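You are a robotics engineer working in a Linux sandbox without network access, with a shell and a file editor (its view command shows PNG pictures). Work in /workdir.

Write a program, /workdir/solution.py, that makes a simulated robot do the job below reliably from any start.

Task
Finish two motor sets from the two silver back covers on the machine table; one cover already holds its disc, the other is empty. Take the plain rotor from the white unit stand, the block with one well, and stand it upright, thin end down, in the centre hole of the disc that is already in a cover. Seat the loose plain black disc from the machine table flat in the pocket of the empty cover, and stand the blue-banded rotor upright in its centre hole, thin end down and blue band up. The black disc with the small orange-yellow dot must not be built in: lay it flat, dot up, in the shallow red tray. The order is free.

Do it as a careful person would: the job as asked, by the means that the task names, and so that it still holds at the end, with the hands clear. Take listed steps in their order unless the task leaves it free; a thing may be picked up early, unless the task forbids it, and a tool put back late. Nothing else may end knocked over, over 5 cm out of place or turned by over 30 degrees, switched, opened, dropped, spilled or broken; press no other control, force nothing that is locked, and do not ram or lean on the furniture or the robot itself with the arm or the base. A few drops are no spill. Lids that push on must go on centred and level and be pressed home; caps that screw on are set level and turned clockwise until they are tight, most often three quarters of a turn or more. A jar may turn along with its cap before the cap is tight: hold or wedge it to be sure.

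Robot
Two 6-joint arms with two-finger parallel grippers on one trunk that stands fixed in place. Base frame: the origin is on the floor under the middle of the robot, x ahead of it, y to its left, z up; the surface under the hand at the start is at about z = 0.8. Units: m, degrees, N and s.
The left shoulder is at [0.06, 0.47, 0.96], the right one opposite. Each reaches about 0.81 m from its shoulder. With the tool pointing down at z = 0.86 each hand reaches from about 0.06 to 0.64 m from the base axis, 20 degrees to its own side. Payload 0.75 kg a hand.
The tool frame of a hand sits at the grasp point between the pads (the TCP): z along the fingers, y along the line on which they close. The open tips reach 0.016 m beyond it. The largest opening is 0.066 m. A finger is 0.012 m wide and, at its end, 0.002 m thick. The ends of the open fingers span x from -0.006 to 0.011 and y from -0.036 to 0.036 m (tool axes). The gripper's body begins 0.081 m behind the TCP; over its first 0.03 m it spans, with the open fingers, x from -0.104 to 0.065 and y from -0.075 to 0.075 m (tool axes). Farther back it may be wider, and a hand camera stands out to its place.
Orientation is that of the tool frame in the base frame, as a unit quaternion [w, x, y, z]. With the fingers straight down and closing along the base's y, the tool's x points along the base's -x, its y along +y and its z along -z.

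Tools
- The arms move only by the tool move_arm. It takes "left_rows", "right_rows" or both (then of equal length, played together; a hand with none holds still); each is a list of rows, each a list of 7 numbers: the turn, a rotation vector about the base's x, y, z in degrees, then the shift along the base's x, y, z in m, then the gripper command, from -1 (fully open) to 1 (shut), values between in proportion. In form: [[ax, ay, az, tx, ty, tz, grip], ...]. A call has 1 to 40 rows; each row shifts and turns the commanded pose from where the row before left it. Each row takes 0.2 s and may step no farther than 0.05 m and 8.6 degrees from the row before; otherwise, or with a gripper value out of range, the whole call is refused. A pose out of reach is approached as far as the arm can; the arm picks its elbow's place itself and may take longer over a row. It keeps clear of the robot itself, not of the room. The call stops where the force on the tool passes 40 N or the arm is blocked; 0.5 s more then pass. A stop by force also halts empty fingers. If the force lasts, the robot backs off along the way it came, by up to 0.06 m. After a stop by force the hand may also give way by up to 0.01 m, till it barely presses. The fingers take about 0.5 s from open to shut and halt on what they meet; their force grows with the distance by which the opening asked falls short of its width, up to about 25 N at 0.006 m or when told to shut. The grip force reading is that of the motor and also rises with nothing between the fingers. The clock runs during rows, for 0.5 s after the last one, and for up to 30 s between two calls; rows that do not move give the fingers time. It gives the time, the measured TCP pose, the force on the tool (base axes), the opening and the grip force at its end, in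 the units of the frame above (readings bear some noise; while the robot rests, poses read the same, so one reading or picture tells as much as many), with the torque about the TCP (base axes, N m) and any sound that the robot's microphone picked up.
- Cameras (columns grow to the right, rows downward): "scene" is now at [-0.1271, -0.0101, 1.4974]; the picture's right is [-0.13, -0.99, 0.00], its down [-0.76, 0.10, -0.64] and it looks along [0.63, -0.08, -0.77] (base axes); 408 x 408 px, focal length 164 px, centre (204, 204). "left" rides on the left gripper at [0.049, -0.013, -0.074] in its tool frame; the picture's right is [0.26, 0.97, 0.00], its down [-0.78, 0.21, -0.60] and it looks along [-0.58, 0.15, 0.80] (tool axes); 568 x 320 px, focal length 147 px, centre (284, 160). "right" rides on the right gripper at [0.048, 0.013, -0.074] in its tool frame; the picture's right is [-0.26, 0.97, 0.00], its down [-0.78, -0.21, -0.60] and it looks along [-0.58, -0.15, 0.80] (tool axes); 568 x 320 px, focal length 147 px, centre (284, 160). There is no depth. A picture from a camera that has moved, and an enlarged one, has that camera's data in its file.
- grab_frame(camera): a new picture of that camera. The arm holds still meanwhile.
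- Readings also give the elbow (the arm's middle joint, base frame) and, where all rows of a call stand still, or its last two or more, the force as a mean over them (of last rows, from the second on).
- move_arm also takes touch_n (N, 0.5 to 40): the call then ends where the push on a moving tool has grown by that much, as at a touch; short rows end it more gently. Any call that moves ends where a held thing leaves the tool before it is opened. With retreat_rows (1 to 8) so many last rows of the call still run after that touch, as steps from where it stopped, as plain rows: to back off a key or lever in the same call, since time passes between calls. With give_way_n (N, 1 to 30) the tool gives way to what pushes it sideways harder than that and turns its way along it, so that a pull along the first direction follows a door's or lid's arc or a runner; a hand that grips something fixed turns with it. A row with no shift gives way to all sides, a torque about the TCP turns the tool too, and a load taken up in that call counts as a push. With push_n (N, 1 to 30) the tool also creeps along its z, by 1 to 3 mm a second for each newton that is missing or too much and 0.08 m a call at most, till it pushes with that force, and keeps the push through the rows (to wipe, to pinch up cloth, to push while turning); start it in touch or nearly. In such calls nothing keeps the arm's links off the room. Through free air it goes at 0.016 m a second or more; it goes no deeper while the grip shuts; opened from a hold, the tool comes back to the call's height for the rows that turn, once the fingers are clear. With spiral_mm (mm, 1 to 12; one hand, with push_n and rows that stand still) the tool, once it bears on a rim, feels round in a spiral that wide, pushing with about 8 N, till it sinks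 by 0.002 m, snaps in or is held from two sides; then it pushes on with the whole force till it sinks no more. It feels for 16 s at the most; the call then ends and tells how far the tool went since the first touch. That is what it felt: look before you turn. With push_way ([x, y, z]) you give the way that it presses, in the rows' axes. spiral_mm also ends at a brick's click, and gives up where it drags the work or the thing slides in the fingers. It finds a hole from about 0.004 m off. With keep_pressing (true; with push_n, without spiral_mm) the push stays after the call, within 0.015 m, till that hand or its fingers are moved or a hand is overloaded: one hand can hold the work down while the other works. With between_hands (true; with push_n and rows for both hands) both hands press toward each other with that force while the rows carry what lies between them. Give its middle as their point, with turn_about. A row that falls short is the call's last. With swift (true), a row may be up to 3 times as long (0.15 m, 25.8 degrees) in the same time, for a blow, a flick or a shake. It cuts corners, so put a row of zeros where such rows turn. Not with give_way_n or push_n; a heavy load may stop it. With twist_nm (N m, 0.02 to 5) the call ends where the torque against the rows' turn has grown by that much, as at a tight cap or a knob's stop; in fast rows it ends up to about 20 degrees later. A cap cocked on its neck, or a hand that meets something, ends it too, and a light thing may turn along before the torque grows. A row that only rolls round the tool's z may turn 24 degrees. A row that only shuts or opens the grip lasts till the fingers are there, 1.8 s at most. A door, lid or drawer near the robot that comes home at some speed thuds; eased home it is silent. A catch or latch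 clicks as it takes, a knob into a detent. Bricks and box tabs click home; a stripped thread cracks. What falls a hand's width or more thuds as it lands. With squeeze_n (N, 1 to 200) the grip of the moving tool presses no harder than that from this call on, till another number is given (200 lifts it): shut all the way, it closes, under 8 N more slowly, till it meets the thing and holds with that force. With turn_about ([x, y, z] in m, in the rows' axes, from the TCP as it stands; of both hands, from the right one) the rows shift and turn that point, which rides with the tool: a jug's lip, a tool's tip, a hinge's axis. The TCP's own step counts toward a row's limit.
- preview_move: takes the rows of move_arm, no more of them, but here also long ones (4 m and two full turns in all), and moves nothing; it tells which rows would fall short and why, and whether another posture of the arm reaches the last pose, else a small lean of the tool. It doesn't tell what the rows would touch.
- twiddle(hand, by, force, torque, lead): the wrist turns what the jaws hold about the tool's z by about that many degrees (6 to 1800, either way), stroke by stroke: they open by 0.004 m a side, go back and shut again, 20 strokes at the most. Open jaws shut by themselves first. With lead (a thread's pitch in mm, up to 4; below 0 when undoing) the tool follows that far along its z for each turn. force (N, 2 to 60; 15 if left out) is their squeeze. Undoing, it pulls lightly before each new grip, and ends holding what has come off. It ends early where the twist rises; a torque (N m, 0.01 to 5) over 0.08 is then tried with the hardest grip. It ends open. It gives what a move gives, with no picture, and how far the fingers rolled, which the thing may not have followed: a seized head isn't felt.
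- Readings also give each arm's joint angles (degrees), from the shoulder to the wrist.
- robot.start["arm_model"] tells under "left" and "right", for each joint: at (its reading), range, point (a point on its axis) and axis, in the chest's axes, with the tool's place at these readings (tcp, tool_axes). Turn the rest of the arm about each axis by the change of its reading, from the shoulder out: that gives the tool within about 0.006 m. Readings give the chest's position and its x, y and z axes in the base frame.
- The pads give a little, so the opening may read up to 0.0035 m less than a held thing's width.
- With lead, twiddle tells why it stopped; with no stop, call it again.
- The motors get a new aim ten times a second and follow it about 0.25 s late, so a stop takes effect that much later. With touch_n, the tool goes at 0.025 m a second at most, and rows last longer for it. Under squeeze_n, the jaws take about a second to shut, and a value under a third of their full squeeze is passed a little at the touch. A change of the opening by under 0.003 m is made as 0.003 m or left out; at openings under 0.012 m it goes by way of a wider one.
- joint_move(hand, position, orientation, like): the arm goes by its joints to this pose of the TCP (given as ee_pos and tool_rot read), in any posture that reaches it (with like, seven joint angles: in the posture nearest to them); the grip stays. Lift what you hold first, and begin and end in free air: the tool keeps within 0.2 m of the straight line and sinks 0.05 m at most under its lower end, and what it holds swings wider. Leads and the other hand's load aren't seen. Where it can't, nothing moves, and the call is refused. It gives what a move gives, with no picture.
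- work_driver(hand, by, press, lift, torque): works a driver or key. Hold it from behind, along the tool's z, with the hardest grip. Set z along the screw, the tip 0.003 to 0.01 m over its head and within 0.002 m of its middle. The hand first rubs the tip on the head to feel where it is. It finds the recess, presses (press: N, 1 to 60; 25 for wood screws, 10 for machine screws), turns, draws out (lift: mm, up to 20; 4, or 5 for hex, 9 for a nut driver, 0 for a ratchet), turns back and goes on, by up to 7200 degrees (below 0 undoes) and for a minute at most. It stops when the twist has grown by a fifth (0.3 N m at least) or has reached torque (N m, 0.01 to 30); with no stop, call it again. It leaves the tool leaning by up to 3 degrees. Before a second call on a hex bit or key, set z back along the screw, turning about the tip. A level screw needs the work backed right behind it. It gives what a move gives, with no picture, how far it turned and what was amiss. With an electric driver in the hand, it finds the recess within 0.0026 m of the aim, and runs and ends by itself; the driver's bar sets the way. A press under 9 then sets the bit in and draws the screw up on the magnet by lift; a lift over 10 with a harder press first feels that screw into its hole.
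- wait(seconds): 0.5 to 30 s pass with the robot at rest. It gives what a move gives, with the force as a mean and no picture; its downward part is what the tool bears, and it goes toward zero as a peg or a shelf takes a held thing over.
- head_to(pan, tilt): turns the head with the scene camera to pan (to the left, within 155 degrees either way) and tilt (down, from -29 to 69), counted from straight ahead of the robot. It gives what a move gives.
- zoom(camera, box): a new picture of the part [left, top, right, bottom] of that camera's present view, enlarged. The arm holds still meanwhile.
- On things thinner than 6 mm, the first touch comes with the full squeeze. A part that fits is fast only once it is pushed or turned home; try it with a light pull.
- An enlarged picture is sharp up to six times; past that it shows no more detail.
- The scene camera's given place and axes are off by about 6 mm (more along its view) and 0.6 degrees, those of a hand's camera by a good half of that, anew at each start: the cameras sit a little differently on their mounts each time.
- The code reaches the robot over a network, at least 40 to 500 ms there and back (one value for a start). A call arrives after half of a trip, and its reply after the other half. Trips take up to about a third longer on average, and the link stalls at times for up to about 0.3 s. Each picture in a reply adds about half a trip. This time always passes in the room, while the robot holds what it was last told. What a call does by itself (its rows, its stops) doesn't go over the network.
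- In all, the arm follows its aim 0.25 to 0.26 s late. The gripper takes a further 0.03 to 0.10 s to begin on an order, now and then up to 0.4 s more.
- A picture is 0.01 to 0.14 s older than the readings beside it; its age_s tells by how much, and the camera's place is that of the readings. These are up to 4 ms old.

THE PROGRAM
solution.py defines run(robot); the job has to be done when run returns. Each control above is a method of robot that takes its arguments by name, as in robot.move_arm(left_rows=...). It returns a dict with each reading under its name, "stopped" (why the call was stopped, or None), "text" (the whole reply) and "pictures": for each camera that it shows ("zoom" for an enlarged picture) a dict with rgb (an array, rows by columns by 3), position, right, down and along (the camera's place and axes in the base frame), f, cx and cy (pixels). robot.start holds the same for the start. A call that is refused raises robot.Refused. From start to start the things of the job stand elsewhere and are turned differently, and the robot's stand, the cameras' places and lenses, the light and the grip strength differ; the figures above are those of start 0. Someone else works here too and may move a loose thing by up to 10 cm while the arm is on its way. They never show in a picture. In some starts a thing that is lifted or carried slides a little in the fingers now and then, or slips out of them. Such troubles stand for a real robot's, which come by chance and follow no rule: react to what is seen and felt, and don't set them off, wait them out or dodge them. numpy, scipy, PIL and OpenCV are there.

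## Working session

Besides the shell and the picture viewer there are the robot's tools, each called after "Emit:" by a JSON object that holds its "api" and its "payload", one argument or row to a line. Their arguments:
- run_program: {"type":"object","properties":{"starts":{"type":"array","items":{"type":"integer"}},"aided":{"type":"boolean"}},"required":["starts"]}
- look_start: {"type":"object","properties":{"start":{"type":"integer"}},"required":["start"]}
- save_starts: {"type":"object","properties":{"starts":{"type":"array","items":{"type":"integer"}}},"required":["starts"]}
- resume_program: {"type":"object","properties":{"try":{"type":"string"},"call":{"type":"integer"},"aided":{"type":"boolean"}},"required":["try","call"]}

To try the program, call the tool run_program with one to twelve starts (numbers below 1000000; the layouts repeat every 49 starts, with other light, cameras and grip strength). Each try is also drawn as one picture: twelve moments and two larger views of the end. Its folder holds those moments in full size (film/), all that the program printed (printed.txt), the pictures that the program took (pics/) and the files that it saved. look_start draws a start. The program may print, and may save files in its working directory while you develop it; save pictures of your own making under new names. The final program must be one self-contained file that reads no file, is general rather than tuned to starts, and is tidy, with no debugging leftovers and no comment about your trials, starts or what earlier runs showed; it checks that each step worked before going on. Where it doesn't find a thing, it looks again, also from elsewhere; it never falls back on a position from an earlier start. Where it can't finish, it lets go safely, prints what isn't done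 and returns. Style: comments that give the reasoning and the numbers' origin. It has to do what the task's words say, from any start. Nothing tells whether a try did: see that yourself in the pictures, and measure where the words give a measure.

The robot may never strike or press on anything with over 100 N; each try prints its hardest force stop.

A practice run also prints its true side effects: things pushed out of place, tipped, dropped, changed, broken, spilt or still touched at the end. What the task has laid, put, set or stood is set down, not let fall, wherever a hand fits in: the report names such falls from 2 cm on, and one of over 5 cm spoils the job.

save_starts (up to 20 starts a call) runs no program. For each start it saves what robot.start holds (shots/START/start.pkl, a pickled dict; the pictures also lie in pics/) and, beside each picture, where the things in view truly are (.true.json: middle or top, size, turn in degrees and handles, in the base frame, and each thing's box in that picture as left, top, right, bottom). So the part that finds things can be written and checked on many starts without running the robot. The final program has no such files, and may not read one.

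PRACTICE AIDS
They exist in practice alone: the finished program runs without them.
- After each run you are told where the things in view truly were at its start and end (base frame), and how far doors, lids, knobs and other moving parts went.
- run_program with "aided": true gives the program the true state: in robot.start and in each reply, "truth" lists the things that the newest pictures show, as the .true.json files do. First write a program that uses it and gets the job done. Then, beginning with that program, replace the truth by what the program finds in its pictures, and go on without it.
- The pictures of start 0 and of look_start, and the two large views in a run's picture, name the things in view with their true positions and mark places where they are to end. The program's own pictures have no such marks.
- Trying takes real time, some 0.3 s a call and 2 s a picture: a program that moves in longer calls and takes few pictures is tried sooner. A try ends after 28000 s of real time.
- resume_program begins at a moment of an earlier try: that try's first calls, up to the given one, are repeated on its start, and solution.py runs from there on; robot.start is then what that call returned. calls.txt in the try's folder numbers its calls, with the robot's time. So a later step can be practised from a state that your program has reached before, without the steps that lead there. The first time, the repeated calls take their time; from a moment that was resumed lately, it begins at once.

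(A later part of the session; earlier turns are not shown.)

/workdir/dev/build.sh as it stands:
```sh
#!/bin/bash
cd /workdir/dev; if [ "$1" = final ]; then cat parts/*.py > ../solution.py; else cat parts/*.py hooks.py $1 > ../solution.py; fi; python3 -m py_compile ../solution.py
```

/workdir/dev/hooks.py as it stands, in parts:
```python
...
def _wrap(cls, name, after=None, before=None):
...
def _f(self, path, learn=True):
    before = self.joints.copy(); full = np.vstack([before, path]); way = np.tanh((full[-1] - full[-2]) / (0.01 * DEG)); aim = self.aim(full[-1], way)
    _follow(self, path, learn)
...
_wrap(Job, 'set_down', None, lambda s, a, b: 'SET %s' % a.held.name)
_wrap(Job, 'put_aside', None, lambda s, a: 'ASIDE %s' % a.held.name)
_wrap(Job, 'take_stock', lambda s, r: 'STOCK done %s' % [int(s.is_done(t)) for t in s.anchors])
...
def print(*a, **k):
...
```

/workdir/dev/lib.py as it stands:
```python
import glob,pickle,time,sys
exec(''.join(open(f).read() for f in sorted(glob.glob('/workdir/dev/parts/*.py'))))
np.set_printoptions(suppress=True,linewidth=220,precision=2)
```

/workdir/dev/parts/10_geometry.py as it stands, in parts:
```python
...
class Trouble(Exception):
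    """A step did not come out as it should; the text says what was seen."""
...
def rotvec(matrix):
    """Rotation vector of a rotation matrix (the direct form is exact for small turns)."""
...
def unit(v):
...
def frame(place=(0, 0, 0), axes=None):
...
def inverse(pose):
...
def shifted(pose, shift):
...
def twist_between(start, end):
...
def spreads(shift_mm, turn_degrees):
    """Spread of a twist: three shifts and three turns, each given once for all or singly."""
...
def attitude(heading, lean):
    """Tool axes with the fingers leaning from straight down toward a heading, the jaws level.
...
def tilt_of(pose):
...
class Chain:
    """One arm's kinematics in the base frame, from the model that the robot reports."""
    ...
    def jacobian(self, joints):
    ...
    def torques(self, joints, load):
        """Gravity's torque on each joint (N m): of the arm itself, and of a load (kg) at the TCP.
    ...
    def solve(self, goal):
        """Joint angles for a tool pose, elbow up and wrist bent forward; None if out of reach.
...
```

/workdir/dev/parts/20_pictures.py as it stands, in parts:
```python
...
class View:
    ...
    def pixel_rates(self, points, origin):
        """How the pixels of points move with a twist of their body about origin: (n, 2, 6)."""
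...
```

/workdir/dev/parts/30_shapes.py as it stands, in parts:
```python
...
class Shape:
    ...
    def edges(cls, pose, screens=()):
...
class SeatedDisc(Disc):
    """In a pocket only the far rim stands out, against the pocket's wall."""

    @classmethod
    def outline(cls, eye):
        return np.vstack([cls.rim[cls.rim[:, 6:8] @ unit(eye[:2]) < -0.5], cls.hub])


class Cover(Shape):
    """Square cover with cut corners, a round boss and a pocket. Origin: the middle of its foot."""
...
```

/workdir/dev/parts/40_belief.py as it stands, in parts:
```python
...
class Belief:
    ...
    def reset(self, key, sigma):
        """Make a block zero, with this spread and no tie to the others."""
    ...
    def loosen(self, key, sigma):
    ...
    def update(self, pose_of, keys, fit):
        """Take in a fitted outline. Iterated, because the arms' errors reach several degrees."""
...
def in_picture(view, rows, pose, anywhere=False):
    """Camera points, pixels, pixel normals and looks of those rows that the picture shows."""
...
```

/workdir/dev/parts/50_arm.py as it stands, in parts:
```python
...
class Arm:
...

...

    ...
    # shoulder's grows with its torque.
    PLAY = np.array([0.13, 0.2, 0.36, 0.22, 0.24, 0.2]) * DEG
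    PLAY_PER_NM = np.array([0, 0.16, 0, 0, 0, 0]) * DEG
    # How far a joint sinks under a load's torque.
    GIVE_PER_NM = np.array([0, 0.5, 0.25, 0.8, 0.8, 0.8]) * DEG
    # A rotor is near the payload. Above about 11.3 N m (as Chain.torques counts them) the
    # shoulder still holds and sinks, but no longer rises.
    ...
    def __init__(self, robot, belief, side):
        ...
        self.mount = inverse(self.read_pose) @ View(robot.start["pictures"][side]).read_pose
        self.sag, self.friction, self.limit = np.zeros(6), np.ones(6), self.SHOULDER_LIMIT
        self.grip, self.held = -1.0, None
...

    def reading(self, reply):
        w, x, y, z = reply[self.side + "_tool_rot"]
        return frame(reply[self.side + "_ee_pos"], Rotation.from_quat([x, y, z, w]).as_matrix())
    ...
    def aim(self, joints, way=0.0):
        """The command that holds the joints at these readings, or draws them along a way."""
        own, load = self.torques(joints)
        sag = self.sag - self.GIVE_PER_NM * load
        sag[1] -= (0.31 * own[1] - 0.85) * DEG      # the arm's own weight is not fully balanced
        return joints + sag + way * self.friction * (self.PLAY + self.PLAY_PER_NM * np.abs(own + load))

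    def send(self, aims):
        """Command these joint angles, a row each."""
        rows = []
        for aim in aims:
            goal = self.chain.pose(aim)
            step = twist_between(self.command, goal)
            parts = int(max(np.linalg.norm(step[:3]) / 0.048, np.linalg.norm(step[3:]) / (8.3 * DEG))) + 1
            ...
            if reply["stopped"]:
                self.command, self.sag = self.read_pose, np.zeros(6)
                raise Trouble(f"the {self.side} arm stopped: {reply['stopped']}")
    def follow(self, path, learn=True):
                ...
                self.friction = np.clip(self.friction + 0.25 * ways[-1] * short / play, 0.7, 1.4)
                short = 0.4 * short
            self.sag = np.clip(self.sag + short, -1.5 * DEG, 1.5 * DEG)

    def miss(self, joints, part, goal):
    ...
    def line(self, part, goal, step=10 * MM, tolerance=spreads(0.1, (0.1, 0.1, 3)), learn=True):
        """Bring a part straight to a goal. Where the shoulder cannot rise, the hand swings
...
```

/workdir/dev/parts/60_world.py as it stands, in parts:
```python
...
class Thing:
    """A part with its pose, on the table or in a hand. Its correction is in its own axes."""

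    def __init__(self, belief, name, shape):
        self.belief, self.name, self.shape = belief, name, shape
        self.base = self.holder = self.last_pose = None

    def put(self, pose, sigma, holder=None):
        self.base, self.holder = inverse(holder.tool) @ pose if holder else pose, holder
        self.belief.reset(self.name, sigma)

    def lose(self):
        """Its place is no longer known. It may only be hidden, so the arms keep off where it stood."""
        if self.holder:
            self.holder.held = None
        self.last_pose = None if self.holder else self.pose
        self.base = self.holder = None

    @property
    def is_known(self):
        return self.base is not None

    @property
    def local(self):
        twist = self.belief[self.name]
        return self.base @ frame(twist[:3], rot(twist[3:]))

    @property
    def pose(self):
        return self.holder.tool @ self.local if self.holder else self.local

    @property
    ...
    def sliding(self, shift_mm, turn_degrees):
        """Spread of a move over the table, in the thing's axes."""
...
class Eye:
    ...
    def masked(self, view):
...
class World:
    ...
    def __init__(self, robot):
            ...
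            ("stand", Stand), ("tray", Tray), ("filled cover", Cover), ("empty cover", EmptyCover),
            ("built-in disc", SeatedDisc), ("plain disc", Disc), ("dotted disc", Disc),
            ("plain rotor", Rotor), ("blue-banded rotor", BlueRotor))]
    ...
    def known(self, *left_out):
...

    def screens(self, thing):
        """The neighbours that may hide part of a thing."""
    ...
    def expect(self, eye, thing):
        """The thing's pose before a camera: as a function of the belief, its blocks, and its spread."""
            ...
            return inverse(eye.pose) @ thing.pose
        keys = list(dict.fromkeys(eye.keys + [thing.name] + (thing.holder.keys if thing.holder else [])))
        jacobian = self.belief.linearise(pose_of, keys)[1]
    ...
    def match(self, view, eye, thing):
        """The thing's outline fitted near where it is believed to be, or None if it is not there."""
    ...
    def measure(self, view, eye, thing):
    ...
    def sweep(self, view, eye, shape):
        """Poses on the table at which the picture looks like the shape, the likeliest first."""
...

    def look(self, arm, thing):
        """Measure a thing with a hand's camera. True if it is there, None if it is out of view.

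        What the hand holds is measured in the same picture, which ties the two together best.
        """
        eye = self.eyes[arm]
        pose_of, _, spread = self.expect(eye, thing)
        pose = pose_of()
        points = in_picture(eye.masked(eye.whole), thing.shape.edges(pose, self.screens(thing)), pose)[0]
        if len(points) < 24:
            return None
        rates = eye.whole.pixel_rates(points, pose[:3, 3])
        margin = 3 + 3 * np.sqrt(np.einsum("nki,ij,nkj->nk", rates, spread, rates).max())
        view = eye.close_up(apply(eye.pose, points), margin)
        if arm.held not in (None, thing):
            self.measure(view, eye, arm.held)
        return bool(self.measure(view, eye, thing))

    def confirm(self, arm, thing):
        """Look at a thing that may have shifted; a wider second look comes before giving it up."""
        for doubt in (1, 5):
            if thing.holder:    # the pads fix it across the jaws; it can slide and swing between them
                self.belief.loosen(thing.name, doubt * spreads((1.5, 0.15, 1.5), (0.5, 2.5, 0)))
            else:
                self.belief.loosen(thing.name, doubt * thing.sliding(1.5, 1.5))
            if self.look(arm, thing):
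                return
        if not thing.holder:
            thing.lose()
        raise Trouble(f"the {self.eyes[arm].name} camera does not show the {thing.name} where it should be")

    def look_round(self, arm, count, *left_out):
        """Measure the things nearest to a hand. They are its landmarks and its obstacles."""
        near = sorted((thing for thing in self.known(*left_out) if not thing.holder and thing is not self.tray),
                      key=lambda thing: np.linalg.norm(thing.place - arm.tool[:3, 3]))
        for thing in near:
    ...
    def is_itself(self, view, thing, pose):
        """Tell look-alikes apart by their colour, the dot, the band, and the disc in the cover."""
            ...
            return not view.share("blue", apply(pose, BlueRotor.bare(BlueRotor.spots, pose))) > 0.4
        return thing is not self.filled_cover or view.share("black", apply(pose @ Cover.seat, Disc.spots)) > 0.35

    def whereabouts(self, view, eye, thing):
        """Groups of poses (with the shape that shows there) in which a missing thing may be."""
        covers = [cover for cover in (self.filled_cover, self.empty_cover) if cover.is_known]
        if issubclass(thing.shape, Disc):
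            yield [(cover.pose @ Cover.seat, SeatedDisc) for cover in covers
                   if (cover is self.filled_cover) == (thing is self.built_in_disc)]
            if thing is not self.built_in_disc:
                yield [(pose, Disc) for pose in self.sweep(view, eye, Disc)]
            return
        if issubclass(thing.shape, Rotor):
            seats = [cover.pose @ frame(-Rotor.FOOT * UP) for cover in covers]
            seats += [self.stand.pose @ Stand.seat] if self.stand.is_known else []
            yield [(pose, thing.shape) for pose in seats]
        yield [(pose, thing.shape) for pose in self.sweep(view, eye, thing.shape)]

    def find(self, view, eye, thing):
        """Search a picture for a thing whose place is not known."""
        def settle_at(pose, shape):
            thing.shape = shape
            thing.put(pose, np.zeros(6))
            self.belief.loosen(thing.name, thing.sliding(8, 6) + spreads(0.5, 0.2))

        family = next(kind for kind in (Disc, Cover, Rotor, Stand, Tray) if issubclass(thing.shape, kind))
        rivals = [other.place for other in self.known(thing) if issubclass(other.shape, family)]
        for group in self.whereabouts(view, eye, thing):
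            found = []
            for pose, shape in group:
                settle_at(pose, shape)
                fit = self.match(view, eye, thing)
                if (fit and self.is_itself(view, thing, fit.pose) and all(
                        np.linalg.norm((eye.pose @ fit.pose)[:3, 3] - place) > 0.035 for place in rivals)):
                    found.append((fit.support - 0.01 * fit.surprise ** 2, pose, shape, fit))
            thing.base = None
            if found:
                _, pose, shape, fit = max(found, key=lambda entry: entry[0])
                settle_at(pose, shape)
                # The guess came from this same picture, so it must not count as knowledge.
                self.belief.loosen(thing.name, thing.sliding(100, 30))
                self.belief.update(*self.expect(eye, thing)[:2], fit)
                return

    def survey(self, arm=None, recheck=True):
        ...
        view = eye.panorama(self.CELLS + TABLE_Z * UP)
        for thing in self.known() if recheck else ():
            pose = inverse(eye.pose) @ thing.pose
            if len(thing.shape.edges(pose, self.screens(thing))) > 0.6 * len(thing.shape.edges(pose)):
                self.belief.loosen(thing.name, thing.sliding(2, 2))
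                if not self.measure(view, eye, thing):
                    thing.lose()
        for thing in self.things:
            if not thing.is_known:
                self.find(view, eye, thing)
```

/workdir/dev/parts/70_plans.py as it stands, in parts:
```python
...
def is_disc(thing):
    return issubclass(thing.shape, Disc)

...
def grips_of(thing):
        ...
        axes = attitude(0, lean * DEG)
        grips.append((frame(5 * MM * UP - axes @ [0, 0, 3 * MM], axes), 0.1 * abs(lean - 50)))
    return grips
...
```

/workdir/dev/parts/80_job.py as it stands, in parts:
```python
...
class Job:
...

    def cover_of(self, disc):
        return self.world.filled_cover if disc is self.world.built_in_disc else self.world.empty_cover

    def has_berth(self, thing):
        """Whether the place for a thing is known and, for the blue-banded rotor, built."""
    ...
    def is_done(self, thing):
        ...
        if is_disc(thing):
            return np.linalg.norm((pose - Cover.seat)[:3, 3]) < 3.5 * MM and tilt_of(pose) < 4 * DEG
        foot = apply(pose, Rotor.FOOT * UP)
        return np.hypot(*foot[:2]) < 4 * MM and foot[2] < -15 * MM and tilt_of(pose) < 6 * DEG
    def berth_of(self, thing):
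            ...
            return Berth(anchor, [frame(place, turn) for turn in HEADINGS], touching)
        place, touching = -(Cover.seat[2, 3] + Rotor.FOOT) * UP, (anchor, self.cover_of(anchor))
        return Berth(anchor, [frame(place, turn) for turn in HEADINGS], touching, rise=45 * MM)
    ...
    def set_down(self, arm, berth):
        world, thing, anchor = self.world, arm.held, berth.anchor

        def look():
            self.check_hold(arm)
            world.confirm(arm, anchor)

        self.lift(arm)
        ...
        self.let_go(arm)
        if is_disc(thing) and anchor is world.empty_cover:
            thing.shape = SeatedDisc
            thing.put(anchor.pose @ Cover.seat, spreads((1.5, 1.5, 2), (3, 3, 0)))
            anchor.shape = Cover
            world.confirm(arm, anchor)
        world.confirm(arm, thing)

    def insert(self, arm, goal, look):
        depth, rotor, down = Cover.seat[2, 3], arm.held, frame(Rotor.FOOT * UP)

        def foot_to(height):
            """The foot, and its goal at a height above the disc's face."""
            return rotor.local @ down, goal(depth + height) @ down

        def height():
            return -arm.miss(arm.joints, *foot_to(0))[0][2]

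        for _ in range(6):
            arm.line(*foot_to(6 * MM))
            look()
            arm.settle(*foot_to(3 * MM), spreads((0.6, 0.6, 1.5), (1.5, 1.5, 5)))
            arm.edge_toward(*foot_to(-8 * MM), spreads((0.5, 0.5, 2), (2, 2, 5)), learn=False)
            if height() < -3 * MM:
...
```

```bash
cd /workdir/dev; cat > t20.py <<'E'
from lib import *
from scipy.optimize import least_squares
D=[];keys=[]
for run in sys.argv[1:]:
    S=pickle.load(open(f'{run}/start.pkl','rb'));M=pickle.load(open(f'{run}/moves.pkl','rb'))
    for side in('right','left'):
        C=Chain(S,side);w,x,y,z=S[side+'_tool_rot'];R=Rotation.from_quat([x,y,z,w]).as_matrix()
        ms=[m for m in M if m['side']==side and m['learn']]
        keys.append((run,side,rotvec(R.T@attitude(0,0))/DEG,S[side+'_ee_pos']))
        for m in ms:
            P,J=C.jacobian(m['after']);own,load=C.torques(m['after'],m['mass']);Ji=np.linalg.inv(J)
            moved=np.abs(m['after']-m['path'][0])>0.25*DEG
            D.append((len(keys)-1,(m['aim']-m['after'])/DEG,m['way'],moved&(np.abs(m['way'])>.9),own,load,Ji[:,3:]@P[:3,:3],Ji[:,:3]*MM/DEG))
K=len(keys)
def res(p,reg=True):
    play,pn,gown,gload,c0=p[:30].reshape(5,6);off=p[30:].reshape(K,6);r=[]
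    for k,y,way,ok,own,load,A,B in D:
        r.append((y-(way*(play+pn*np.abs(own+load))-gown*own-gload*load+c0+A@off[k,:3]+B@off[k,3:]))*ok)
    r=np.array(r)
    return np.r_[r.ravel(),p[:30]*0.1,(off/[1.5,1.5,1.5,6,6,6]).ravel()*.25] if reg else r
f=least_squares(res,np.zeros(30+6*K),loss='soft_l1',f_scale=.2);p=f.x
for n,v in zip('play playNm gown gload const'.split(),p[:30].reshape(5,6)):print(n,v)
for k,o in zip(keys,p[30:].reshape(K,6)):print(k[0][-12:],k[1],'start',k[2].round(1),k[3],'off',o.round(1),sum(d[0]==keys.index(k) for d in D) if 0 else '')
r=res(p,False);ok=np.array([d[3] for d in D]);print('rms',np.sqrt((r**2).sum(0)/ok.sum(0)),ok.sum(0))
E
python3 t20.py ../runs/018_start1 ../runs/019_start1 ../runs/020_start1 ../runs/020_start2
```

```text
play [0.14 0.61 0.48 0.15 0.25 0.21]
playNm [-0.    0.09 -0.01  0.13 -0.06  0.04]
gown [-0.    0.19  0.06  0.92  0.45  0.01]
gload [0.   0.33 0.19 0.8  0.32 0.03]
const [-0.01  0.02 -0.09 -0.01 -0.1   0.05]
s/018_start1 right start [-0.2 -0.5  0.1] [0.3943, -0.2994, 1.0586] off [ 0.7  1.1  0.1 -0.5 -0.9 -6.7] 
s/018_start1 left start [-0.9 -1.8  0. ] [0.3691, 0.6587, 0.9957] off [ 0.5  0.9 -0.2 -1.1  0.6 -5.1] 
s/019_start1 right start [-0.2 -0.5  0.1] [0.3943, -0.2994, 1.0586] off [ 0.3  0.9 -0.1 -0.3  2.  -5.4] 
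s/019_start1 left start [-0.9 -1.8  0. ] [0.3691, 0.6587, 0.9957] off [ 0.5  0.9 -0.1 -0.9  0.1 -4.6] 
s/020_start1 right start [-0.2 -0.5  0.1] [0.3943, -0.2994, 1.0586] off [ 0.5  1.   0.   0.4  0.2 -5.6] 
s/020_start1 left start [-0.9 -1.8  0. ] [0.3691, 0.6587, 0.9957] off [ 0.4  1.   0.1 -2.1 -0.  -5.4] 
s/020_start2 right start [-0.3 -0.3  0.2] [0.3389, -0.2455, 1.0451] off [ 0.6  0.8 -0.1 -0.2  0.4 -6.6] 
s/020_start2 left start [-1.  -1.8  0. ] [0.3696, 0.6597, 1.0248] off [ 0.6  0.9  0.2  0.   0.2 -5.7] 
rms [0.15 0.2  0.26 0.17 0.18 0.21] [ 70 120 104  87 109 123]
```

```bash
cd /workdir/dev; cat > t21.py <<'E'
from lib import *
for f in sorted(glob.glob(f'../runs/{sys.argv[1]}/v*.pkl')):
    d=pickle.load(open(f,'rb'))
    if d['held'] and d['fit'] is not None and (len(sys.argv)<3 or sys.argv[2] in d['name']):
        a,b=d['pose'],d['fit'];t=twist_between(a,b);R=a[:3,:3]
        print(f[-8:-4],d['name'][:10],d['ok'],'f%d'%d['f'],'move',(R.T@t[:3]/MM).round(1),(R.T@t[3:]/DEG).round(1),'at',(b[:3,3]/MM).round(1),(b[:3,2]).round(3))
E
python3 t21.py 020_start2 rotor | sed 's/  */ /g'
```

```text
v006 plain roto True f174 move [ 0.1 -0. 0. ] [ 0. -0.8 0. ] at [ 1.1 -10.3 95.2] [-0.2 0.98 -0.09]
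v007 plain roto True f162 move [-0.2 0.1 0.1] [ 0.2 -0.5 -0. ] at [ 1.3 -10.2 95.2] [-0.2 0.97 -0.09]
v008 plain roto True f161 move [-0.3 0.1 -0.8] [ 0. -0. -0.] at [ 1.6 -11. 94.9] [-0.2 0.97 -0.1 ]
v009 plain roto True f276 move [0.2 0.1 0.1] [-0.2 0.2 -0. ] at [ 1.5 -10.8 94.9] [-0.2 0.98 -0.09]
v011 plain roto True f497 move [0.1 0.1 0. ] [-0.1 0.2 -0. ] at [ 1.6 -10.8 95.1] [-0.2 0.98 -0.09]
v013 plain roto True f161 move [ 0.1 -0. -0.1] [-0.1 1. -0. ] at [ 1.6 -10.9 95.2] [-0.2 0.98 -0.07]
v014 plain roto True f291 move [-0.2 0. 0.2] [-0.3 0.3 0. ] at [ 1.6 -10.7 95. ] [-0.2 0.98 -0.07]
v066 blue-bande True f160 move [-0.1 -0. -0.1] [ 0. -0.1 0. ] at [ -1.1 -12.8 92.5] [0.22 0.97 0.1 ]
v067 blue-bande True f165 move [ 2.1 0. -0.3] [ 0.3 8.1 -0. ] at [ -0.9 -13.3 94.6] [0.23 0.94 0.23]
v068 blue-bande True f171 move [-0.5 0. 0.1] [0.2 1.2 0. ] at [ -0.9 -13.1 94.1] [0.23 0.94 0.25]
v069 blue-bande True f170 move [-0. 0. 0.] [ 0.1 -0. 0. ] at [ -0.9 -13. 94.1] [0.23 0.94 0.25]
v070 blue-bande True f170 move [-0.1 0. -0.1] [0. 0.2 0. ] at [ -0.9 -13.1 94. ] [0.23 0.94 0.26]
v084 blue-bande True f154 move [0.1 0. 1.3] [ 0. -0.1 -0. ] at [ -2.3 -16.6 90. ] [0.17 0.98 0.05]
v085 blue-bande True f159 move [0. 0.1 0.1] [ 0. 0.5 -0. ] at [ -2.2 -16.5 90.1] [0.17 0.98 0.06]
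v086 blue-bande True f159 move [ 2.2 -0.1 -6.4] [-1.7 1.6 0. ] at [ -3.2 -23. 91.9] [0.21 0.97 0.08]
v087 blue-bande True f286 move [-0. -0.1 -0. ] [-0.5 -0.2 -0. ] at [ -3.2 -22.9 91.8] [0.21 0.97 0.08]
v089 blue-bande True f260 move [ 0. -0.1 -0.1] [-0.3 -0.2 -0. ] at [ -3.3 -23. 91.8] [0.21 0.97 0.07]
v091 blue-bande True f536 move [ 0.1 -0.1 -0.1] [-0.2 -0.2 -0. ] at [ -3.3 -23. 91.9] [0.21 0.97 0.07]
v093 blue-bande True f695 move [-0. 0. -0.1] [-0.2 -0.4 -0. ] at [ -3.3 -23.1 91.8] [0.21 0.98 0.07]
v095 blue-bande True f162 move [-0.1 0. -0.1] [0. 0.6 0. ] at [ -3.2 -23.1 91.7] [0.21 0.97 0.08]
v096 blue-bande True f296 move [-0. 0. -0.1] [-0.1 -0.3 -0. ] at [ -3.3 -23.2 91.7] [0.21 0.97 0.07]
```

```bash
cd /workdir/dev; python3 - <<'E'
def sub(p,*pairs):
    s=open(p).read()
    for a,b in pairs:
        assert s.count(a)==1,(p,a,s.count(a))
        s=s.replace(a,b)
    open(p,'w').write(s)
sub('parts/50_arm.py',
('''    PLAY = np.array([0.13, 0.2, 0.36, 0.22, 0.24, 0.2]) * DEG
    PLAY_PER_NM = np.array([0, 0.16, 0, 0, 0, 0]) * DEG
    # How far a joint sinks under a load's torque.
    GIVE_PER_NM = np.array([0, 0.5, 0.25, 0.8, 0.8, 0.8]) * DEG
''','''    PLAY = np.array([0.14, 0.45, 0.42, 0.18, 0.24, 0.2]) * DEG
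    PLAY_PER_NM = np.array([0, 0.12, 0, 0.1, 0, 0]) * DEG
    # How far a joint sinks under a load's torque, and under the arm's own, which is mostly balanced.
    GIVE_PER_NM = np.array([0, 0.38, 0.2, 0.8, 0.5, 0.5]) * DEG
    OWN_GIVE_PER_NM = np.array([0, 0.19, 0.06, 0.8, 0.45, 0]) * DEG
    # An arm at rest has already sunk below its command, which is not reported.
    FIRST_BIAS = spreads((0, 0, -5.6), (0.55, 0.95, 0))
'''),
("        self.sag, self.friction, self.limit = np.zeros(6), np.ones(6), self.SHOULDER_LIMIT","        self.bias, self.friction, self.limit = self.FIRST_BIAS, np.ones(6), self.SHOULDER_LIMIT"),
('''        sag = self.sag - self.GIVE_PER_NM * load
        sag[1] -= (0.31 * own[1] - 0.85) * DEG      # the arm's own weight is not fully balanced
        return joints + sag + way''','''        sag = self.OWN_GIVE_PER_NM * own + self.GIVE_PER_NM * load
        return joints - sag + way'''),
('''        """Command these joint angles, a row each."""''','''        """Command these joint angles, a row each. The bias is a shift, and a turn in the tool's axes."""'''),
("            goal = self.chain.pose(aim)\n","            goal = shifted(self.chain.pose(aim), self.bias[:3]) @ frame(axes=rot(self.bias[3:]))\n"),
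("self.command, self.sag = self.read_pose, np.zeros(6)","self.command, self.bias = self.read_pose, np.zeros(6)"),
('''                short = 0.4 * short
            self.sag = np.clip(self.sag + short, -1.5 * DEG, 1.5 * DEG)
''','''                short = 0.6 * short
            twist, most = self.chain.jacobian(self.joints)[1] @ (0.7 * short), spreads(20, 3)
            self.bias = np.clip(self.bias + np.r_[twist[:3], twist[3:] @ self.read_pose[:3, :3]], -most, most)
'''))
sub('parts/30_shapes.py',
('''    """In a pocket only the far rim stands out, against the pocket's wall."""
''','''    """In a pocket's shade the black rim does not show; the hub does."""
'''),
("        return np.vstack([cls.rim[cls.rim[:, 6:8] @ unit(eye[:2]) < -0.5], cls.hub])","        return cls.hub"))
sub('parts/60_world.py',
('''    """A part with its pose, on the table or in a hand. Its correction is in its own axes."""
''','''    """A part with its pose: on the table, in a hand (holder) or in a cover, with which it moves.

    Its correction is in its own axes.
    """
'''),
('''        self.base = self.holder = self.last_pose = None

    def put(self, pose, sigma, holder=None):
        self.base, self.holder = inverse(holder.tool) @ pose if holder else pose, holder
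        self.belief.reset(self.name, sigma)
''','''        self.base = self.holder = self.cover = self.last_pose = None

    def put(self, pose, sigma, holder=None, cover=None):
        self.holder, self.cover = holder, cover
        self.base = inverse(self.carrier_pose) @ pose
        self.belief.reset(self.name, sigma)
'''),
('''        if self.holder:
            self.holder.held = None
        self.last_pose = None if self.holder else self.pose
        self.base = self.holder = None
''','''        if self.holder:
            self.holder.held = None
        self.last_pose = None if self.holder else self.pose
        self.base = self.holder = self.cover = None
'''),
('''    @property
    def pose(self):
        return self.holder.tool @ self.local if self.holder else self.local
''','''    @property
    def keys(self):
        carrier = self.holder or self.cover
        return [self.name] + (carrier.keys if carrier else [])

    @property
    def carrier_pose(self):
        return self.holder.tool if self.holder else self.cover.pose if self.cover else np.eye(4)

    @property
    def pose(self):
        return self.carrier_pose @ self.local
'''),
('''        keys = list(dict.fromkeys(eye.keys + [thing.name] + (thing.holder.keys if thing.holder else [])))''','''        keys = list(dict.fromkeys(eye.keys + thing.keys))'''),
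('''    def screens(self, thing):''','''    def with_contents(self, thing):
        return [thing] + [disc for disc in self.things if disc.cover is thing]

    def lose(self, thing):
        for part in reversed(self.with_contents(thing)):
            part.lose()

    def screens(self, thing):'''),
('''        What the hand holds is measured in the same picture, which ties the two together best.
        """
        eye = self.eyes[arm]
        pose_of, _, spread = self.expect(eye, thing)
        pose = pose_of()
        points = in_picture(eye.masked(eye.whole), thing.shape.edges(pose, self.screens(thing)), pose)[0]
        if len(points) < 24:
            return None
''','''        What the hand holds is measured in the same picture, which ties the two together best.
        So is the disc in a cover; either of the two shows that the cover is there.
        """
        eye, parts = self.eyes[arm], self.with_contents(thing)
        pose_of, _, spread = self.expect(eye, thing)
        pose, whole = pose_of(), eye.masked(eye.whole)
        points = np.vstack([in_picture(whole, part.shape.edges(seen, self.screens(part)), seen)[0]
                            for part, seen in ((part, inverse(eye.pose) @ part.pose) for part in parts)])
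        if len(points) < 20:
            return None
'''),
('''        return bool(self.measure(view, eye, thing))
''','''        return any([self.measure(view, eye, part) for part in parts])
'''),
('''        """Look at a thing that may have shifted; a wider second look comes before giving it up."""
        for doubt in (1, 5):
            if thing.holder:    # the pads fix it across the jaws; it can slide and swing between them
                self.belief.loosen(thing.name, doubt * spreads((1.5, 0.15, 1.5), (0.5, 2.5, 0)))
            else:
                self.belief.loosen(thing.name, doubt * thing.sliding(1.5, 1.5))
            if self.look(arm, thing):
                return
        if not thing.holder:
            thing.lose()
''','''        """Look at a thing that may have shifted; a wider second look comes before giving it up.

        False if it is out of the camera's view.
        """
        if len(self.in_view(arm, thing)) < 20:
            return False
        for doubt in (1, 5):
            if thing.holder:    # the pads fix it across the jaws; it can slide and swing between them
                self.belief.loosen(thing.name, doubt * spreads((1.5, 0.15, 1.5), (0.8, 2.5, 0)))
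            else:
                self.belief.loosen(thing.name, doubt * thing.sliding(1.5, 1.5))
            if self.look(arm, thing):
                return True
        if not thing.holder:
            self.lose(thing)
'''),
('''        near = sorted((thing for thing in self.known(*left_out) if not thing.holder and thing is not self.tray),
''','''        near = sorted((thing for thing in self.known(self.tray, *left_out) if not (thing.holder or thing.cover)),
'''),
('''        return thing is not self.filled_cover or view''','''        return thing is not self.filled_cover or thing.last_pose is not None or view'''),
('''        """Groups of poses (with the shape that shows there) in which a missing thing may be."""
        covers = [cover for cover in (self.filled_cover, self.empty_cover) if cover.is_known]
        if issubclass(thing.shape, Disc):
            yield [(cover.pose @ Cover.seat, SeatedDisc) for cover in covers
                   if (cover is self.filled_cover) == (thing is self.built_in_disc)]
            if thing is not self.built_in_disc:
                yield [(pose, Disc) for pose in self.sweep(view, eye, Disc)]
            return
''','''        """Groups of poses in which a missing thing may be, each with the cover that it would lie in."""
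        covers = [cover for cover in (self.filled_cover, self.empty_cover) if cover.is_known]
        if issubclass(thing.shape, Disc):
            yield [(cover.pose @ Cover.seat, cover) for cover in covers
                   if (cover is self.filled_cover) == (thing is self.built_in_disc)]
            if thing is not self.built_in_disc:
                yield [(pose, None) for pose in self.sweep(view, eye, Disc)]
            return
'''),
('''            yield [(pose, thing.shape) for pose in seats]
        yield [(pose, thing.shape) for pose in self.sweep(view, eye, thing.shape)]
''','''            yield [(pose, None) for pose in seats]
        yield [(pose, None) for pose in self.sweep(view, eye, thing.shape)]
'''),
('''        def settle_at(pose, shape):
            thing.shape = shape
            thing.put(pose, np.zeros(6))
            self.belief.loosen(thing.name, thing.sliding(8, 6) + spreads(0.5, 0.2))

        family = next(kind for kind in (Disc, Cover, Rotor, Stand, Tray) if issubclass(thing.shape, kind))
        rivals = [other.place for other in self.known(thing) if issubclass(other.shape, family)]
        for group in self.whereabouts(view, eye, thing):
            found = []
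            for pose, shape in group:
                settle_at(pose, shape)
                fit = self.match(view, eye, thing)
                if (fit and self.is_itself(view, thing, fit.pose) and all(
                        np.linalg.norm((eye.pose @ fit.pose)[:3, 3] - place) > 0.035 for place in rivals)):
                    found.append((fit.support - 0.01 * fit.surprise ** 2, pose, shape, fit))
            thing.base = None
            if found:
                _, pose, shape, fit = max(found, key=lambda entry: entry[0])
                settle_at(pose, shape)
                # The guess came from this same picture, so it must not count as knowledge.
                self.belief.loosen(thing.name, thing.sliding(100, 30))
                self.belief.update(*self.expect(eye, thing)[:2], fit)
                return
''','''        def suppose(pose, cover, doubt):
            thing.put(pose, spreads(0.3, 0.2), cover=cover)
            self.belief.loosen(thing.name, thing.sliding(1.5, 0) if cover else thing.sliding(*doubt))

        rivals = [other.place for other in self.known(thing) if other.family is thing.family]
        for group in self.whereabouts(view, eye, thing):
            found = []
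            for pose, cover in group:
                suppose(pose, cover, (8, 6))
                fit = self.match(view, eye, thing)
                if (fit and self.is_itself(view, thing, fit.pose) and all(
                        np.linalg.norm((eye.pose @ fit.pose)[:3, 3] - place) > 0.035 for place in rivals)):
                    away = 0 if thing.last_pose is None else np.linalg.norm((pose - thing.last_pose)[:3, 3])
                    found.append((fit.support - 0.01 * fit.surprise ** 2 - away, pose, cover, fit))
            thing.base = thing.cover = None
            if found:
                _, pose, cover, fit = max(found, key=lambda entry: entry[0])
                suppose(pose, cover, (100, 30))     # the guess is from this same picture: no knowledge
                self.belief.update(*self.expect(eye, thing)[:2], fit)
                return
'''),
('''        for thing in self.known() if recheck else ():
            pose = inverse(eye.pose) @ thing.pose
            if len(thing.shape.edges(pose, self.screens(thing))) > 0.6 * len(thing.shape.edges(pose)):
                self.belief.loosen(thing.name, thing.sliding(2, 2))
                if not self.measure(view, eye, thing):
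                    thing.lose()
''','''        for thing in self.known() if recheck else ():
            if thing.is_known and not thing.cover:
                pose = inverse(eye.pose) @ thing.pose
                self.belief.loosen(thing.name, thing.sliding(2, 2))
                if (not self.measure(view, eye, thing)
                        and len(thing.shape.edges(pose, self.screens(thing))) > 0.6 * len(thing.shape.edges(pose))):
                    self.lose(thing)
'''),
('''        self.belief, self.name, self.shape = belief, name, shape
''','''        self.belief, self.name, self.bare_shape = belief, name, shape
        self.family = next(kind for kind in (Disc, Cover, Rotor, Stand, Tray) if issubclass(shape, kind))
'''),
('''    @property
    def is_known(self):''','''    @property
    def shape(self):
        return SeatedDisc if self.cover else self.bare_shape

    @property
    def is_known(self):'''),
('("built-in disc", SeatedDisc)','("built-in disc", Disc)'),
('''    def look(self, arm, thing):''','''    def in_view(self, arm, thing):
        """The outline points of a thing and its contents that a hand's camera should see, in its frame."""
        eye, points = self.eyes[arm], []
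        for part in self.with_contents(thing):
            pose = inverse(eye.pose) @ part.pose
            points.append(in_picture(eye.masked(eye.whole), part.shape.edges(pose, self.screens(part)), pose)[0])
        return np.vstack(points)

    def look(self, arm, thing):'''),
('''        """Measure a thing with a hand's camera. True if it is there, None if it is out of view.
''','''        """Measure a thing with a hand's camera; whether it shows where it should.
'''),
('''        eye, parts = self.eyes[arm], self.with_contents(thing)
        pose_of, _, spread = self.expect(eye, thing)
        pose, whole = pose_of(), eye.masked(eye.whole)
        points = np.vstack([in_picture(whole, part.shape.edges(seen, self.screens(part)), seen)[0]
                            for part, seen in ((part, inverse(eye.pose) @ part.pose) for part in parts)])
        if len(points) < 20:
            return None
        rates = eye.whole.pixel_rates(points, pose[:3, 3])
''','''        eye, points = self.eyes[arm], self.in_view(arm, thing)
        if len(points) < 20:
            return False
        pose_of, _, spread = self.expect(eye, thing)
        rates = eye.whole.pixel_rates(points, pose_of()[:3, 3])
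'''),
("for part in parts])","for part in self.with_contents(thing)])"),
("        if issubclass(thing.shape, Disc):\n            yield","        if thing.family is Disc:\n            yield"),
("        if issubclass(thing.shape, Rotor):\n","        if thing.family is Rotor:\n"),
)
sub('parts/70_plans.py',("    return issubclass(thing.shape, Disc)","    return thing.family is Disc"),
("0.1 * abs(lean - 50)))","0.1 * abs(lean - 48) + 0.25 * max(0, lean - 55)))"))
sub('parts/80_job.py',
('''    def cover_of(self, disc):
        return self.world.filled_cover if disc is self.world.built_in_disc else self.world.empty_cover

''',''),
("(anchor, self.cover_of(anchor))","(anchor, anchor.cover)"),
('''            return np.linalg.norm((pose - Cover.seat)[:3, 3]) < 3.5 * MM and tilt_of(pose) < 4 * DEG
''','''            return thing.cover is anchor
'''),
('''        world, thing, anchor = self.world, arm.held, berth.anchor

        def look():
            self.check_hold(arm)
            world.confirm(arm, anchor)
''','''        world, thing, anchor = self.world, arm.held, berth.anchor.cover or berth.anchor

        def look():
            self.check_hold(arm)
            return world.confirm(arm, anchor)
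'''),
('''        if is_disc(thing) and anchor is world.empty_cover:
            thing.shape = SeatedDisc
            thing.put(anchor.pose @ Cover.seat, spreads((1.5, 1.5, 2), (3, 3, 0)))
            anchor.shape = Cover
            world.confirm(arm, anchor)
        world.confirm(arm, thing)
''','''        if is_disc(thing) and anchor is world.empty_cover:
            self.check_seat(arm, thing, anchor)
        else:
            world.confirm(arm, thing)

    def check_seat(self, arm, disc, cover):
        """A disc that has caught on the rim slopes by 10 degrees and lies 5 mm too high."""
        world = self.world
        cover.bare_shape = Cover
        disc.put(cover.pose @ Cover.seat, spreads((1.5, 1.5, 2.5), (5, 5, 0)), cover=cover)
        world.confirm(arm, cover)
        if world.look(arm, disc) and disc.local[2, 3] - Cover.seat[2, 3] < 2.5 * MM and tilt_of(disc.local) < 5 * DEG:
            disc.put(cover.pose @ Cover.seat, spreads((1.5, 1.5, 0.2), (0.1, 0.1, 0)), cover=cover)
            world.look(arm, cover)
        else:
            disc.lose()
            raise Trouble(f"the {disc.name} does not show flat in the pocket")
'''),
('''            arm.line(*foot_to(6 * MM))
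            look()
''','''            arm.line(*foot_to(6 * MM))
            if not look():
                raise Trouble("the hole is out of the camera's view")
'''))
sub('hooks.py',("_wrap(Job, 'put_aside'","_wrap(Job, 'check_seat', lambda s, r, a, d, c: 'seat %s' % (d.local[:3, 3] / MM))\n_wrap(Job, 'put_aside'"),
("aim = self.aim(full[-1], way)","aim = self.chain.solve(shifted(self.chain.pose(self.aim(full[-1], way)), self.bias[:3]) @ frame(axes=rot(self.bias[3:])))"))
E
./build.sh
```

```text
(no output)
```

Emit:
{"api": "run_program", "payload": {
  "starts": [3,4,5,6],
  "aided": true
}}

```text
start 3: the program ran to its end; ended at 254 s after 143 calls; force stops 0; side effects: none; picture: runs/022_start3/film.png
truly, at the start (base frame, m): rotor middle [0.477, 0.015, 0.912], turned -90.0 degrees; inertia disc bore top [0.415, 0.18, 0.798], turned -102.0 degrees; inertia disc middle [0.307, -0.188, 0.804], turned 151.0 degrees; back cover pocket top [0.446, -0.104, 0.813], turned -78.0 degrees; blue banded rotor middle [0.455, -0.302, 0.82], turned -90.0 degrees; inertia disc bore top [0.307, -0.188, 0.785], turned -26.0 degrees; test disc middle [0.305, 0.024, 0.806], turned 13.0 degrees; red reject tray top [0.646, -0.343, 0.803], turned 179.0 degrees; bench scale middle [0.41, -0.5, 0.809], turned -90.0 degrees; arbor press ram middle [0.66, -0.5, 1.123], slid to 0.0 (shut 0.0, open 0.039); bench scale tare button middle [0.324, -0.555, 0.819], slid to -0.0 (shut 0.0, open 0.002); back cover middle [0.446, -0.104, 0.812], turned -76.0 degrees; red reject tray middle [0.646, -0.343, 0.815], turned 179.0 degrees; arbor press lever middle [0.666, -0.545, 1.228], turned to -0.0 degrees (shut 0.0, open 90.0); top drawer middle [0.436,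 0.576, 0.637], slid to 0.0 (shut 0.0, open 0.34); white unit stand middle [0.477, 0.015, 0.834], turned -90.0 degrees
truly, at the end (base frame, m): rotor middle [0.415, 0.179, 0.88], turned -33.0 degrees; inertia disc bore top [0.414, 0.18, 0.798], turned -102.0 degrees; inertia disc middle [0.446, -0.104, 0.817], turned 152.0 degrees; back cover pocket top [0.446, -0.104, 0.813], turned -78.0 degrees; blue banded rotor middle [0.447, -0.103, 0.88], turned -13.0 degrees; inertia disc bore top [0.446, -0.104, 0.798], turned -25.0 degrees; test disc middle [0.623, -0.342, 0.81], turned -30.0 degrees; red reject tray top [0.646, -0.343, 0.803], turned 179.0 degrees; bench scale tare button middle [0.324, -0.555, 0.819], slid to -0.0 (shut 0.0, open 0.002); bench scale middle [0.41, -0.5, 0.809], turned -90.0 degrees; gauge measure button middle [0.345, -0.718, 0.842], slid to -0.0 (shut 0.0, open 0.004); inertia disc middle [0.414, 0.18, 0.817], turned -90.0 degrees; arbor press ram middle [0.66, -0.5, 1.123], slid to 0.0 (shut 0.0, open 0.039); back cover middle [0.415, 0.18, 0.812], turned -90.0 degrees; gauge probe middle [0.4, -0.794, 0.955], slid to -0.0 (shut 0.0, open 0.06); press power switch middle [0.576, 0.2, 0.844], turned to 90.0 degrees (shut 0.0, open 90.0)
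truly, parts that move: arbor press ram slides from 0 (shut) to 39 (open) mm: 0 at the start, 0 to 0 on the way, 0 at the end; bench scale tare button slides from 0 (shut) to 2 (open) mm: -0 at the start, -0 to -0 on the way, -0 at the end; arbor press lever turns from 0 (shut) to 90 (open) degrees: -0 at the start, -0 to -0 on the way, -0 at the end; top drawer slides from 0 (shut) to 340 (open) mm: 0 at the start, 0 to 0 on the way, 0 at the end; gauge measure button slides from 0 (shut) to 4 (open) mm: -0 at the start, -0 to -0 on the way, -0 at the end; gauge probe slides from 0 (shut) to 60 (open) mm: -0 at the start, -0 to -0 on the way, -0 at the end; press power switch turns from 0 (shut) to 90 (open) degrees: 90 at the start, 90 to 90 on the way, 90 at the end; index button slides from 0 (shut) to 4 (open) mm: -0 at the start, -0 to -0 on the way, -0 at the end

start 4: the program ran to its end; ended at 626 s after 414 calls; force stops 0; side effects: none; picture: runs/022_start4/film.png
truly, at the start (base frame, m): rotor middle [0.477, 0.065, 0.912], turned -90.0 degrees; inertia disc bore top [0.415, 0.23, 0.798], turned -102.0 degrees; inertia disc middle [0.341, -0.171, 0.804], turned 126.0 degrees; back cover pocket top [0.479, -0.053, 0.813], turned 0.0 degrees; blue banded rotor middle [0.455, -0.253, 0.82], turned -90.0 degrees; inertia disc bore top [0.341, -0.171, 0.785], turned -51.0 degrees; test disc middle [0.337, -0.071, 0.806], turned 155.0 degrees; red reject tray top [0.709, -0.223, 0.803], turned -33.0 degrees; index button middle [0.572, 0.45, 0.839], slid to -0.0 (shut 0.0, open 0.004); back cover middle [0.479, -0.053, 0.812], turned 2.0 degrees; back button middle [0.572, 0.4, 0.839], slid to -0.0 (shut 0.0, open 0.004);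 top drawer middle [0.436, 0.626, 0.637], slid to 0.0 (shut 0.0, open 0.34); bench scale middle [0.41, -0.45, 0.809], turned -90.0 degrees; white unit stand middle [0.477, 0.065, 0.834], turned -90.0 degrees; press button middle [0.572, 0.35, 0.839], slid to -0.0 (shut 0.0, open 0.004); bench scale tare button middle [0.324, -0.505, 0.819], slid to -0.0 (shut 0.0, open 0.002)
truly, at the end (base frame, m): rotor middle [0.415, 0.229, 0.88], turned 90.0 degrees; inertia disc bore top [0.415, 0.229, 0.798], turned -102.0 degrees; inertia disc middle [0.484, -0.05, 0.817], turned 127.0 degrees; back cover pocket top [0.483, -0.05, 0.813], turned 1.0 degrees; blue banded rotor middle [0.483, -0.05, 0.88], turned 120.0 degrees; inertia disc bore top [0.484, -0.05, 0.798], turned -50.0 degrees; test disc middle [0.708, -0.224, 0.81], turned -105.0 degrees; red reject tray top [0.709, -0.223, 0.803], turned -33.0 degrees; bench scale tare button middle [0.324, -0.505, 0.819], slid to -0.0 (shut 0.0, open 0.002); bench scale middle [0.41, -0.45, 0.809], turned -90.0 degrees; gauge measure button middle [0.345, -0.668, 0.842], slid to -0.0 (shut 0.0, open 0.004); inertia disc middle [0.415, 0.229, 0.817], turned -90.0 degrees; gauge probe middle [0.4, -0.744, 0.955], slid to -0.0 (shut 0.0, open 0.06); back cover middle [0.415, 0.23, 0.812], turned -90.0 degrees; arbor press ram middle [0.66, -0.45, 1.123], slid to 0.0 (shut 0.0, open 0.039); arbor press lever middle [0.666, -0.495, 1.228], turned to -0.0 degrees (shut 0.0, open 90.0)
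truly, parts that move: index button slides from 0 (shut) to 4 (open) mm: -0 at the start, -0 to -0 on the way, -0 at the end; back button slides from 0 (shut) to 4 (open) mm: -0 at the start, -0 to -0 on the way, -0 at the end; top drawer slides from 0 (shut) to 340 (open) mm: 0 at the start, 0 to 0 on the way, 0 at the end; press button slides from 0 (shut) to 4 (open) mm: -0 at the start, -0 to -0 on the way, -0 at the end; bench scale tare button slides from 0 (shut) to 2 (open) mm: -0 at the start, -0 to -0 on the way, -0 at the end; gauge measure button slides from 0 (shut) to 4 (open) mm: -0 at the start, -0 to -0 on the way, -0 at the end; gauge probe slides from 0 (shut) to 60 (open) mm: -0 at the start, -0 to -0 on the way, -0 at the end; arbor press ram slides from 0 (shut) to 39 (open) mm: 0 at the start, 0 to 0 on the way, 0 at the end
the plain disc does not show flat in the pocket
the rotor does not go in
the right arm stopped: stopped in row 14 (right hand): the held thing left the tool; the commanded pose is now the measured one
the blue-banded rotor is not in the fingers, which read 0 mm
the rotor does not go in
the rotor does not go in

start 5: the program ran to its end; ended at 266 s after 170 calls; force stops 0; side effects: none; picture: runs/022_start5/film.png
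truly, at the start (base frame, m): rotor middle [0.527, 0.015, 0.912], turned -90.0 degrees; inertia disc bore top [0.465, 0.18, 0.798], turned -102.0 degrees; inertia disc middle [0.352, -0.256, 0.804], turned -44.0 degrees; back cover pocket top [0.52, -0.155, 0.813], turned 84.0 degrees; blue banded rotor middle [0.505, -0.302, 0.82], turned -90.0 degrees; inertia disc bore top [0.352, -0.256, 0.785], turned 139.0 degrees; test disc middle [0.419, -0.114, 0.806], turned -130.0 degrees; red reject tray top [0.72, -0.264, 0.803], turned 16.0 degrees; back cover middle [0.52, -0.155, 0.812], turned 86.0 degrees; top drawer middle [0.486, 0.576, 0.637], slid to 0.0 (shut 0.0, open 0.34); white unit stand middle [0.527, 0.015, 0.834], turned -90.0 degrees
truly, at the end (base frame, m): rotor middle [0.465, 0.18, 0.88], turned -43.0 degrees; inertia disc bore top [0.464, 0.181, 0.798], turned -102.0 degrees; inertia disc middle [0.524, -0.154, 0.817], turned -42.0 degrees; back cover pocket top [0.523, -0.154, 0.813], turned 85.0 degrees; blue banded rotor middle [0.524, -0.154, 0.88], turned -7.0 degrees; inertia disc bore top [0.524, -0.154, 0.798], turned 141.0 degrees; test disc middle [0.7, -0.27, 0.81], turned -119.0 degrees; red reject tray top [0.72, -0.264, 0.803], turned 16.0 degrees; bench scale tare button middle [0.374, -0.555, 0.819], slid to -0.0 (shut 0.0, open 0.002); bench scale middle [0.46, -0.5, 0.809], turned -90.0 degrees; gauge measure button middle [0.395, -0.718, 0.842], slid to -0.0 (shut 0.0, open 0.004); inertia disc middle [0.464, 0.181, 0.817], turned -90.0 degrees; back cover middle [0.464, 0.181, 0.812], turned -90.0 degrees; arbor press ram middle [0.71, -0.5, 1.123], slid to 0.0 (shut 0.0, open 0.039); back cover middle [0.523, -0.154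, 0.812], turned 87.0 degrees; press power switch middle [0.626, 0.2, 0.844], turned to 90.0 degrees (shut 0.0, open 90.0)
truly, parts that move: top drawer slides from 0 (shut) to 340 (open) mm: 0 at the start, 0 to 0 on the way, 0 at the end; gauge measure button slides from 0 (shut) to 4 (open) mm: -0 at the start, -0 to -0 on the way, -0 at the end; arbor press ram slides from 0 (shut) to 39 (open) mm: 0 at the start, 0 to 0 on the way, 0 at the end; arbor press lever turns from 0 (shut) to 90 (open) degrees: -0 at the start, -0 to -0 on the way, -0 at the end; bench scale tare button slides from 0 (shut) to 2 (open) mm: -0 at the start, -0 to -0 on the way, -0 at the end; press power switch turns from 0 (shut) to 90 (open) degrees: 90 at the start, 90 to 90 on the way, 90 at the end; index button slides from 0 (shut) to 4 (open) mm: -0 at the start, -0 to -0 on the way, -0 at the end; back button slides from 0 (shut) to 4 (open) mm: -0 at the start, -0 to -0 on the way, -0 at the end

start 6: the program ran to its end; ended at 512 s after 402 calls; force stops 0; side effects: none; picture: runs/022_start6/film.png
truly, at the start (base frame, m): rotor middle [0.477, 0.065, 0.912], turned -90.0 degrees; inertia disc bore top [0.415, 0.23, 0.798], turned -102.0 degrees; inertia disc middle [0.33, -0.059, 0.804], turned 14.0 degrees; back cover pocket top [0.453, -0.163, 0.813], turned 14.0 degrees; blue banded rotor middle [0.455, -0.252, 0.82], turned -90.0 degrees; inertia disc bore top [0.33, -0.059, 0.785], turned -163.0 degrees; test disc middle [0.328, 0.056, 0.806], turned -58.0 degrees; red reject tray top [0.687, -0.192, 0.803], turned 2.0 degrees; back cover middle [0.453, -0.163, 0.812], turned 16.0 degrees; top drawer middle [0.436, 0.626, 0.637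], slid to 0.0 (shut 0.0, open 0.34); white unit stand middle [0.477, 0.065, 0.834], turned -90.0 degrees; bench scale middle [0.41, -0.45, 0.809], turned -90.0 degrees; bench scale tare button middle [0.324, -0.505, 0.819], slid to -0.0 (shut 0.0, open 0.002); green rack middle [0.595, 0.01, 0.811], turned -90.0 degrees
truly, at the end (base frame, m): rotor middle [0.416, 0.23, 0.88], turned 50.0 degrees; inertia disc bore top [0.415, 0.23, 0.798], turned -102.0 degrees; inertia disc middle [0.454, -0.164, 0.817], turned 2.0 degrees; back cover pocket top [0.453, -0.165, 0.813], turned 18.0 degrees; blue banded rotor middle [0.453, -0.163, 0.88], turned 82.0 degrees; inertia disc bore top [0.454, -0.164, 0.798], turned -175.0 degrees; test disc middle [0.664, -0.187, 0.81], turned -118.0 degrees; red reject tray top [0.687, -0.192, 0.803], turned 2.0 degrees; bench scale tare button middle [0.324, -0.505, 0.819], slid to -0.0 (shut 0.0, open 0.002); bench scale middle [0.41, -0.45, 0.809], turned -90.0 degrees; gauge measure button middle [0.345, -0.668, 0.842], slid to -0.0 (shut 0.0, open 0.004); inertia disc middle [0.415, 0.23, 0.817], turned -90.0 degrees; gauge probe middle [0.4, -0.744, 0.955], slid to -0.0 (shut 0.0, open 0.06); back cover middle [0.415, 0.23, 0.812], turned -90.0 degrees; arbor press ram middle [0.66, -0.45, 1.123], slid to 0.0 (shut 0.0, open 0.039); press power switch middle [0.576, 0.25, 0.844], turned to 90.0 degrees (shut 0.0, open 90.0)
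truly, parts that move: top drawer slides from 0 (shut) to 340 (open) mm: 0 at the start, 0 to 0 on the way, 0 at the end; bench scale tare button slides from 0 (shut) to 2 (open) mm: -0 at the start, -0 to -0 on the way, -0 at the end; gauge measure button slides from 0 (shut) to 4 (open) mm: -0 at the start, -0 to -0 on the way, -0 at the end; gauge probe slides from 0 (shut) to 60 (open) mm: -0 at the start, -0 to -0 on the way, -0 at the end; arbor press ram slides from 0 (shut) to 39 (open) mm: 0 at the start, 0 to 0 on the way, 0 at the end; arbor press lever turns from 0 (shut) to 90 (open) degrees: -0 at the start, -0 to -0 on the way, -0 at the end; press power switch turns from 0 (shut) to 90 (open) degrees: 90 at the start, 90 to 90 on the way, 90 at the end; index button slides from 0 (shut) to 4 (open) mm: -0 at the start, -0 to -0 on the way, -0 at the end
the right arm stopped: stopped in row 5 (right hand): the held thing left the tool; the commanded pose is now the measured one
the dotted disc is not in the fingers, which read 0 mm
the rotor does not go in
the rotor does not go in
the rotor does not go in
the rotor does not go in
the rotor does not go in
```

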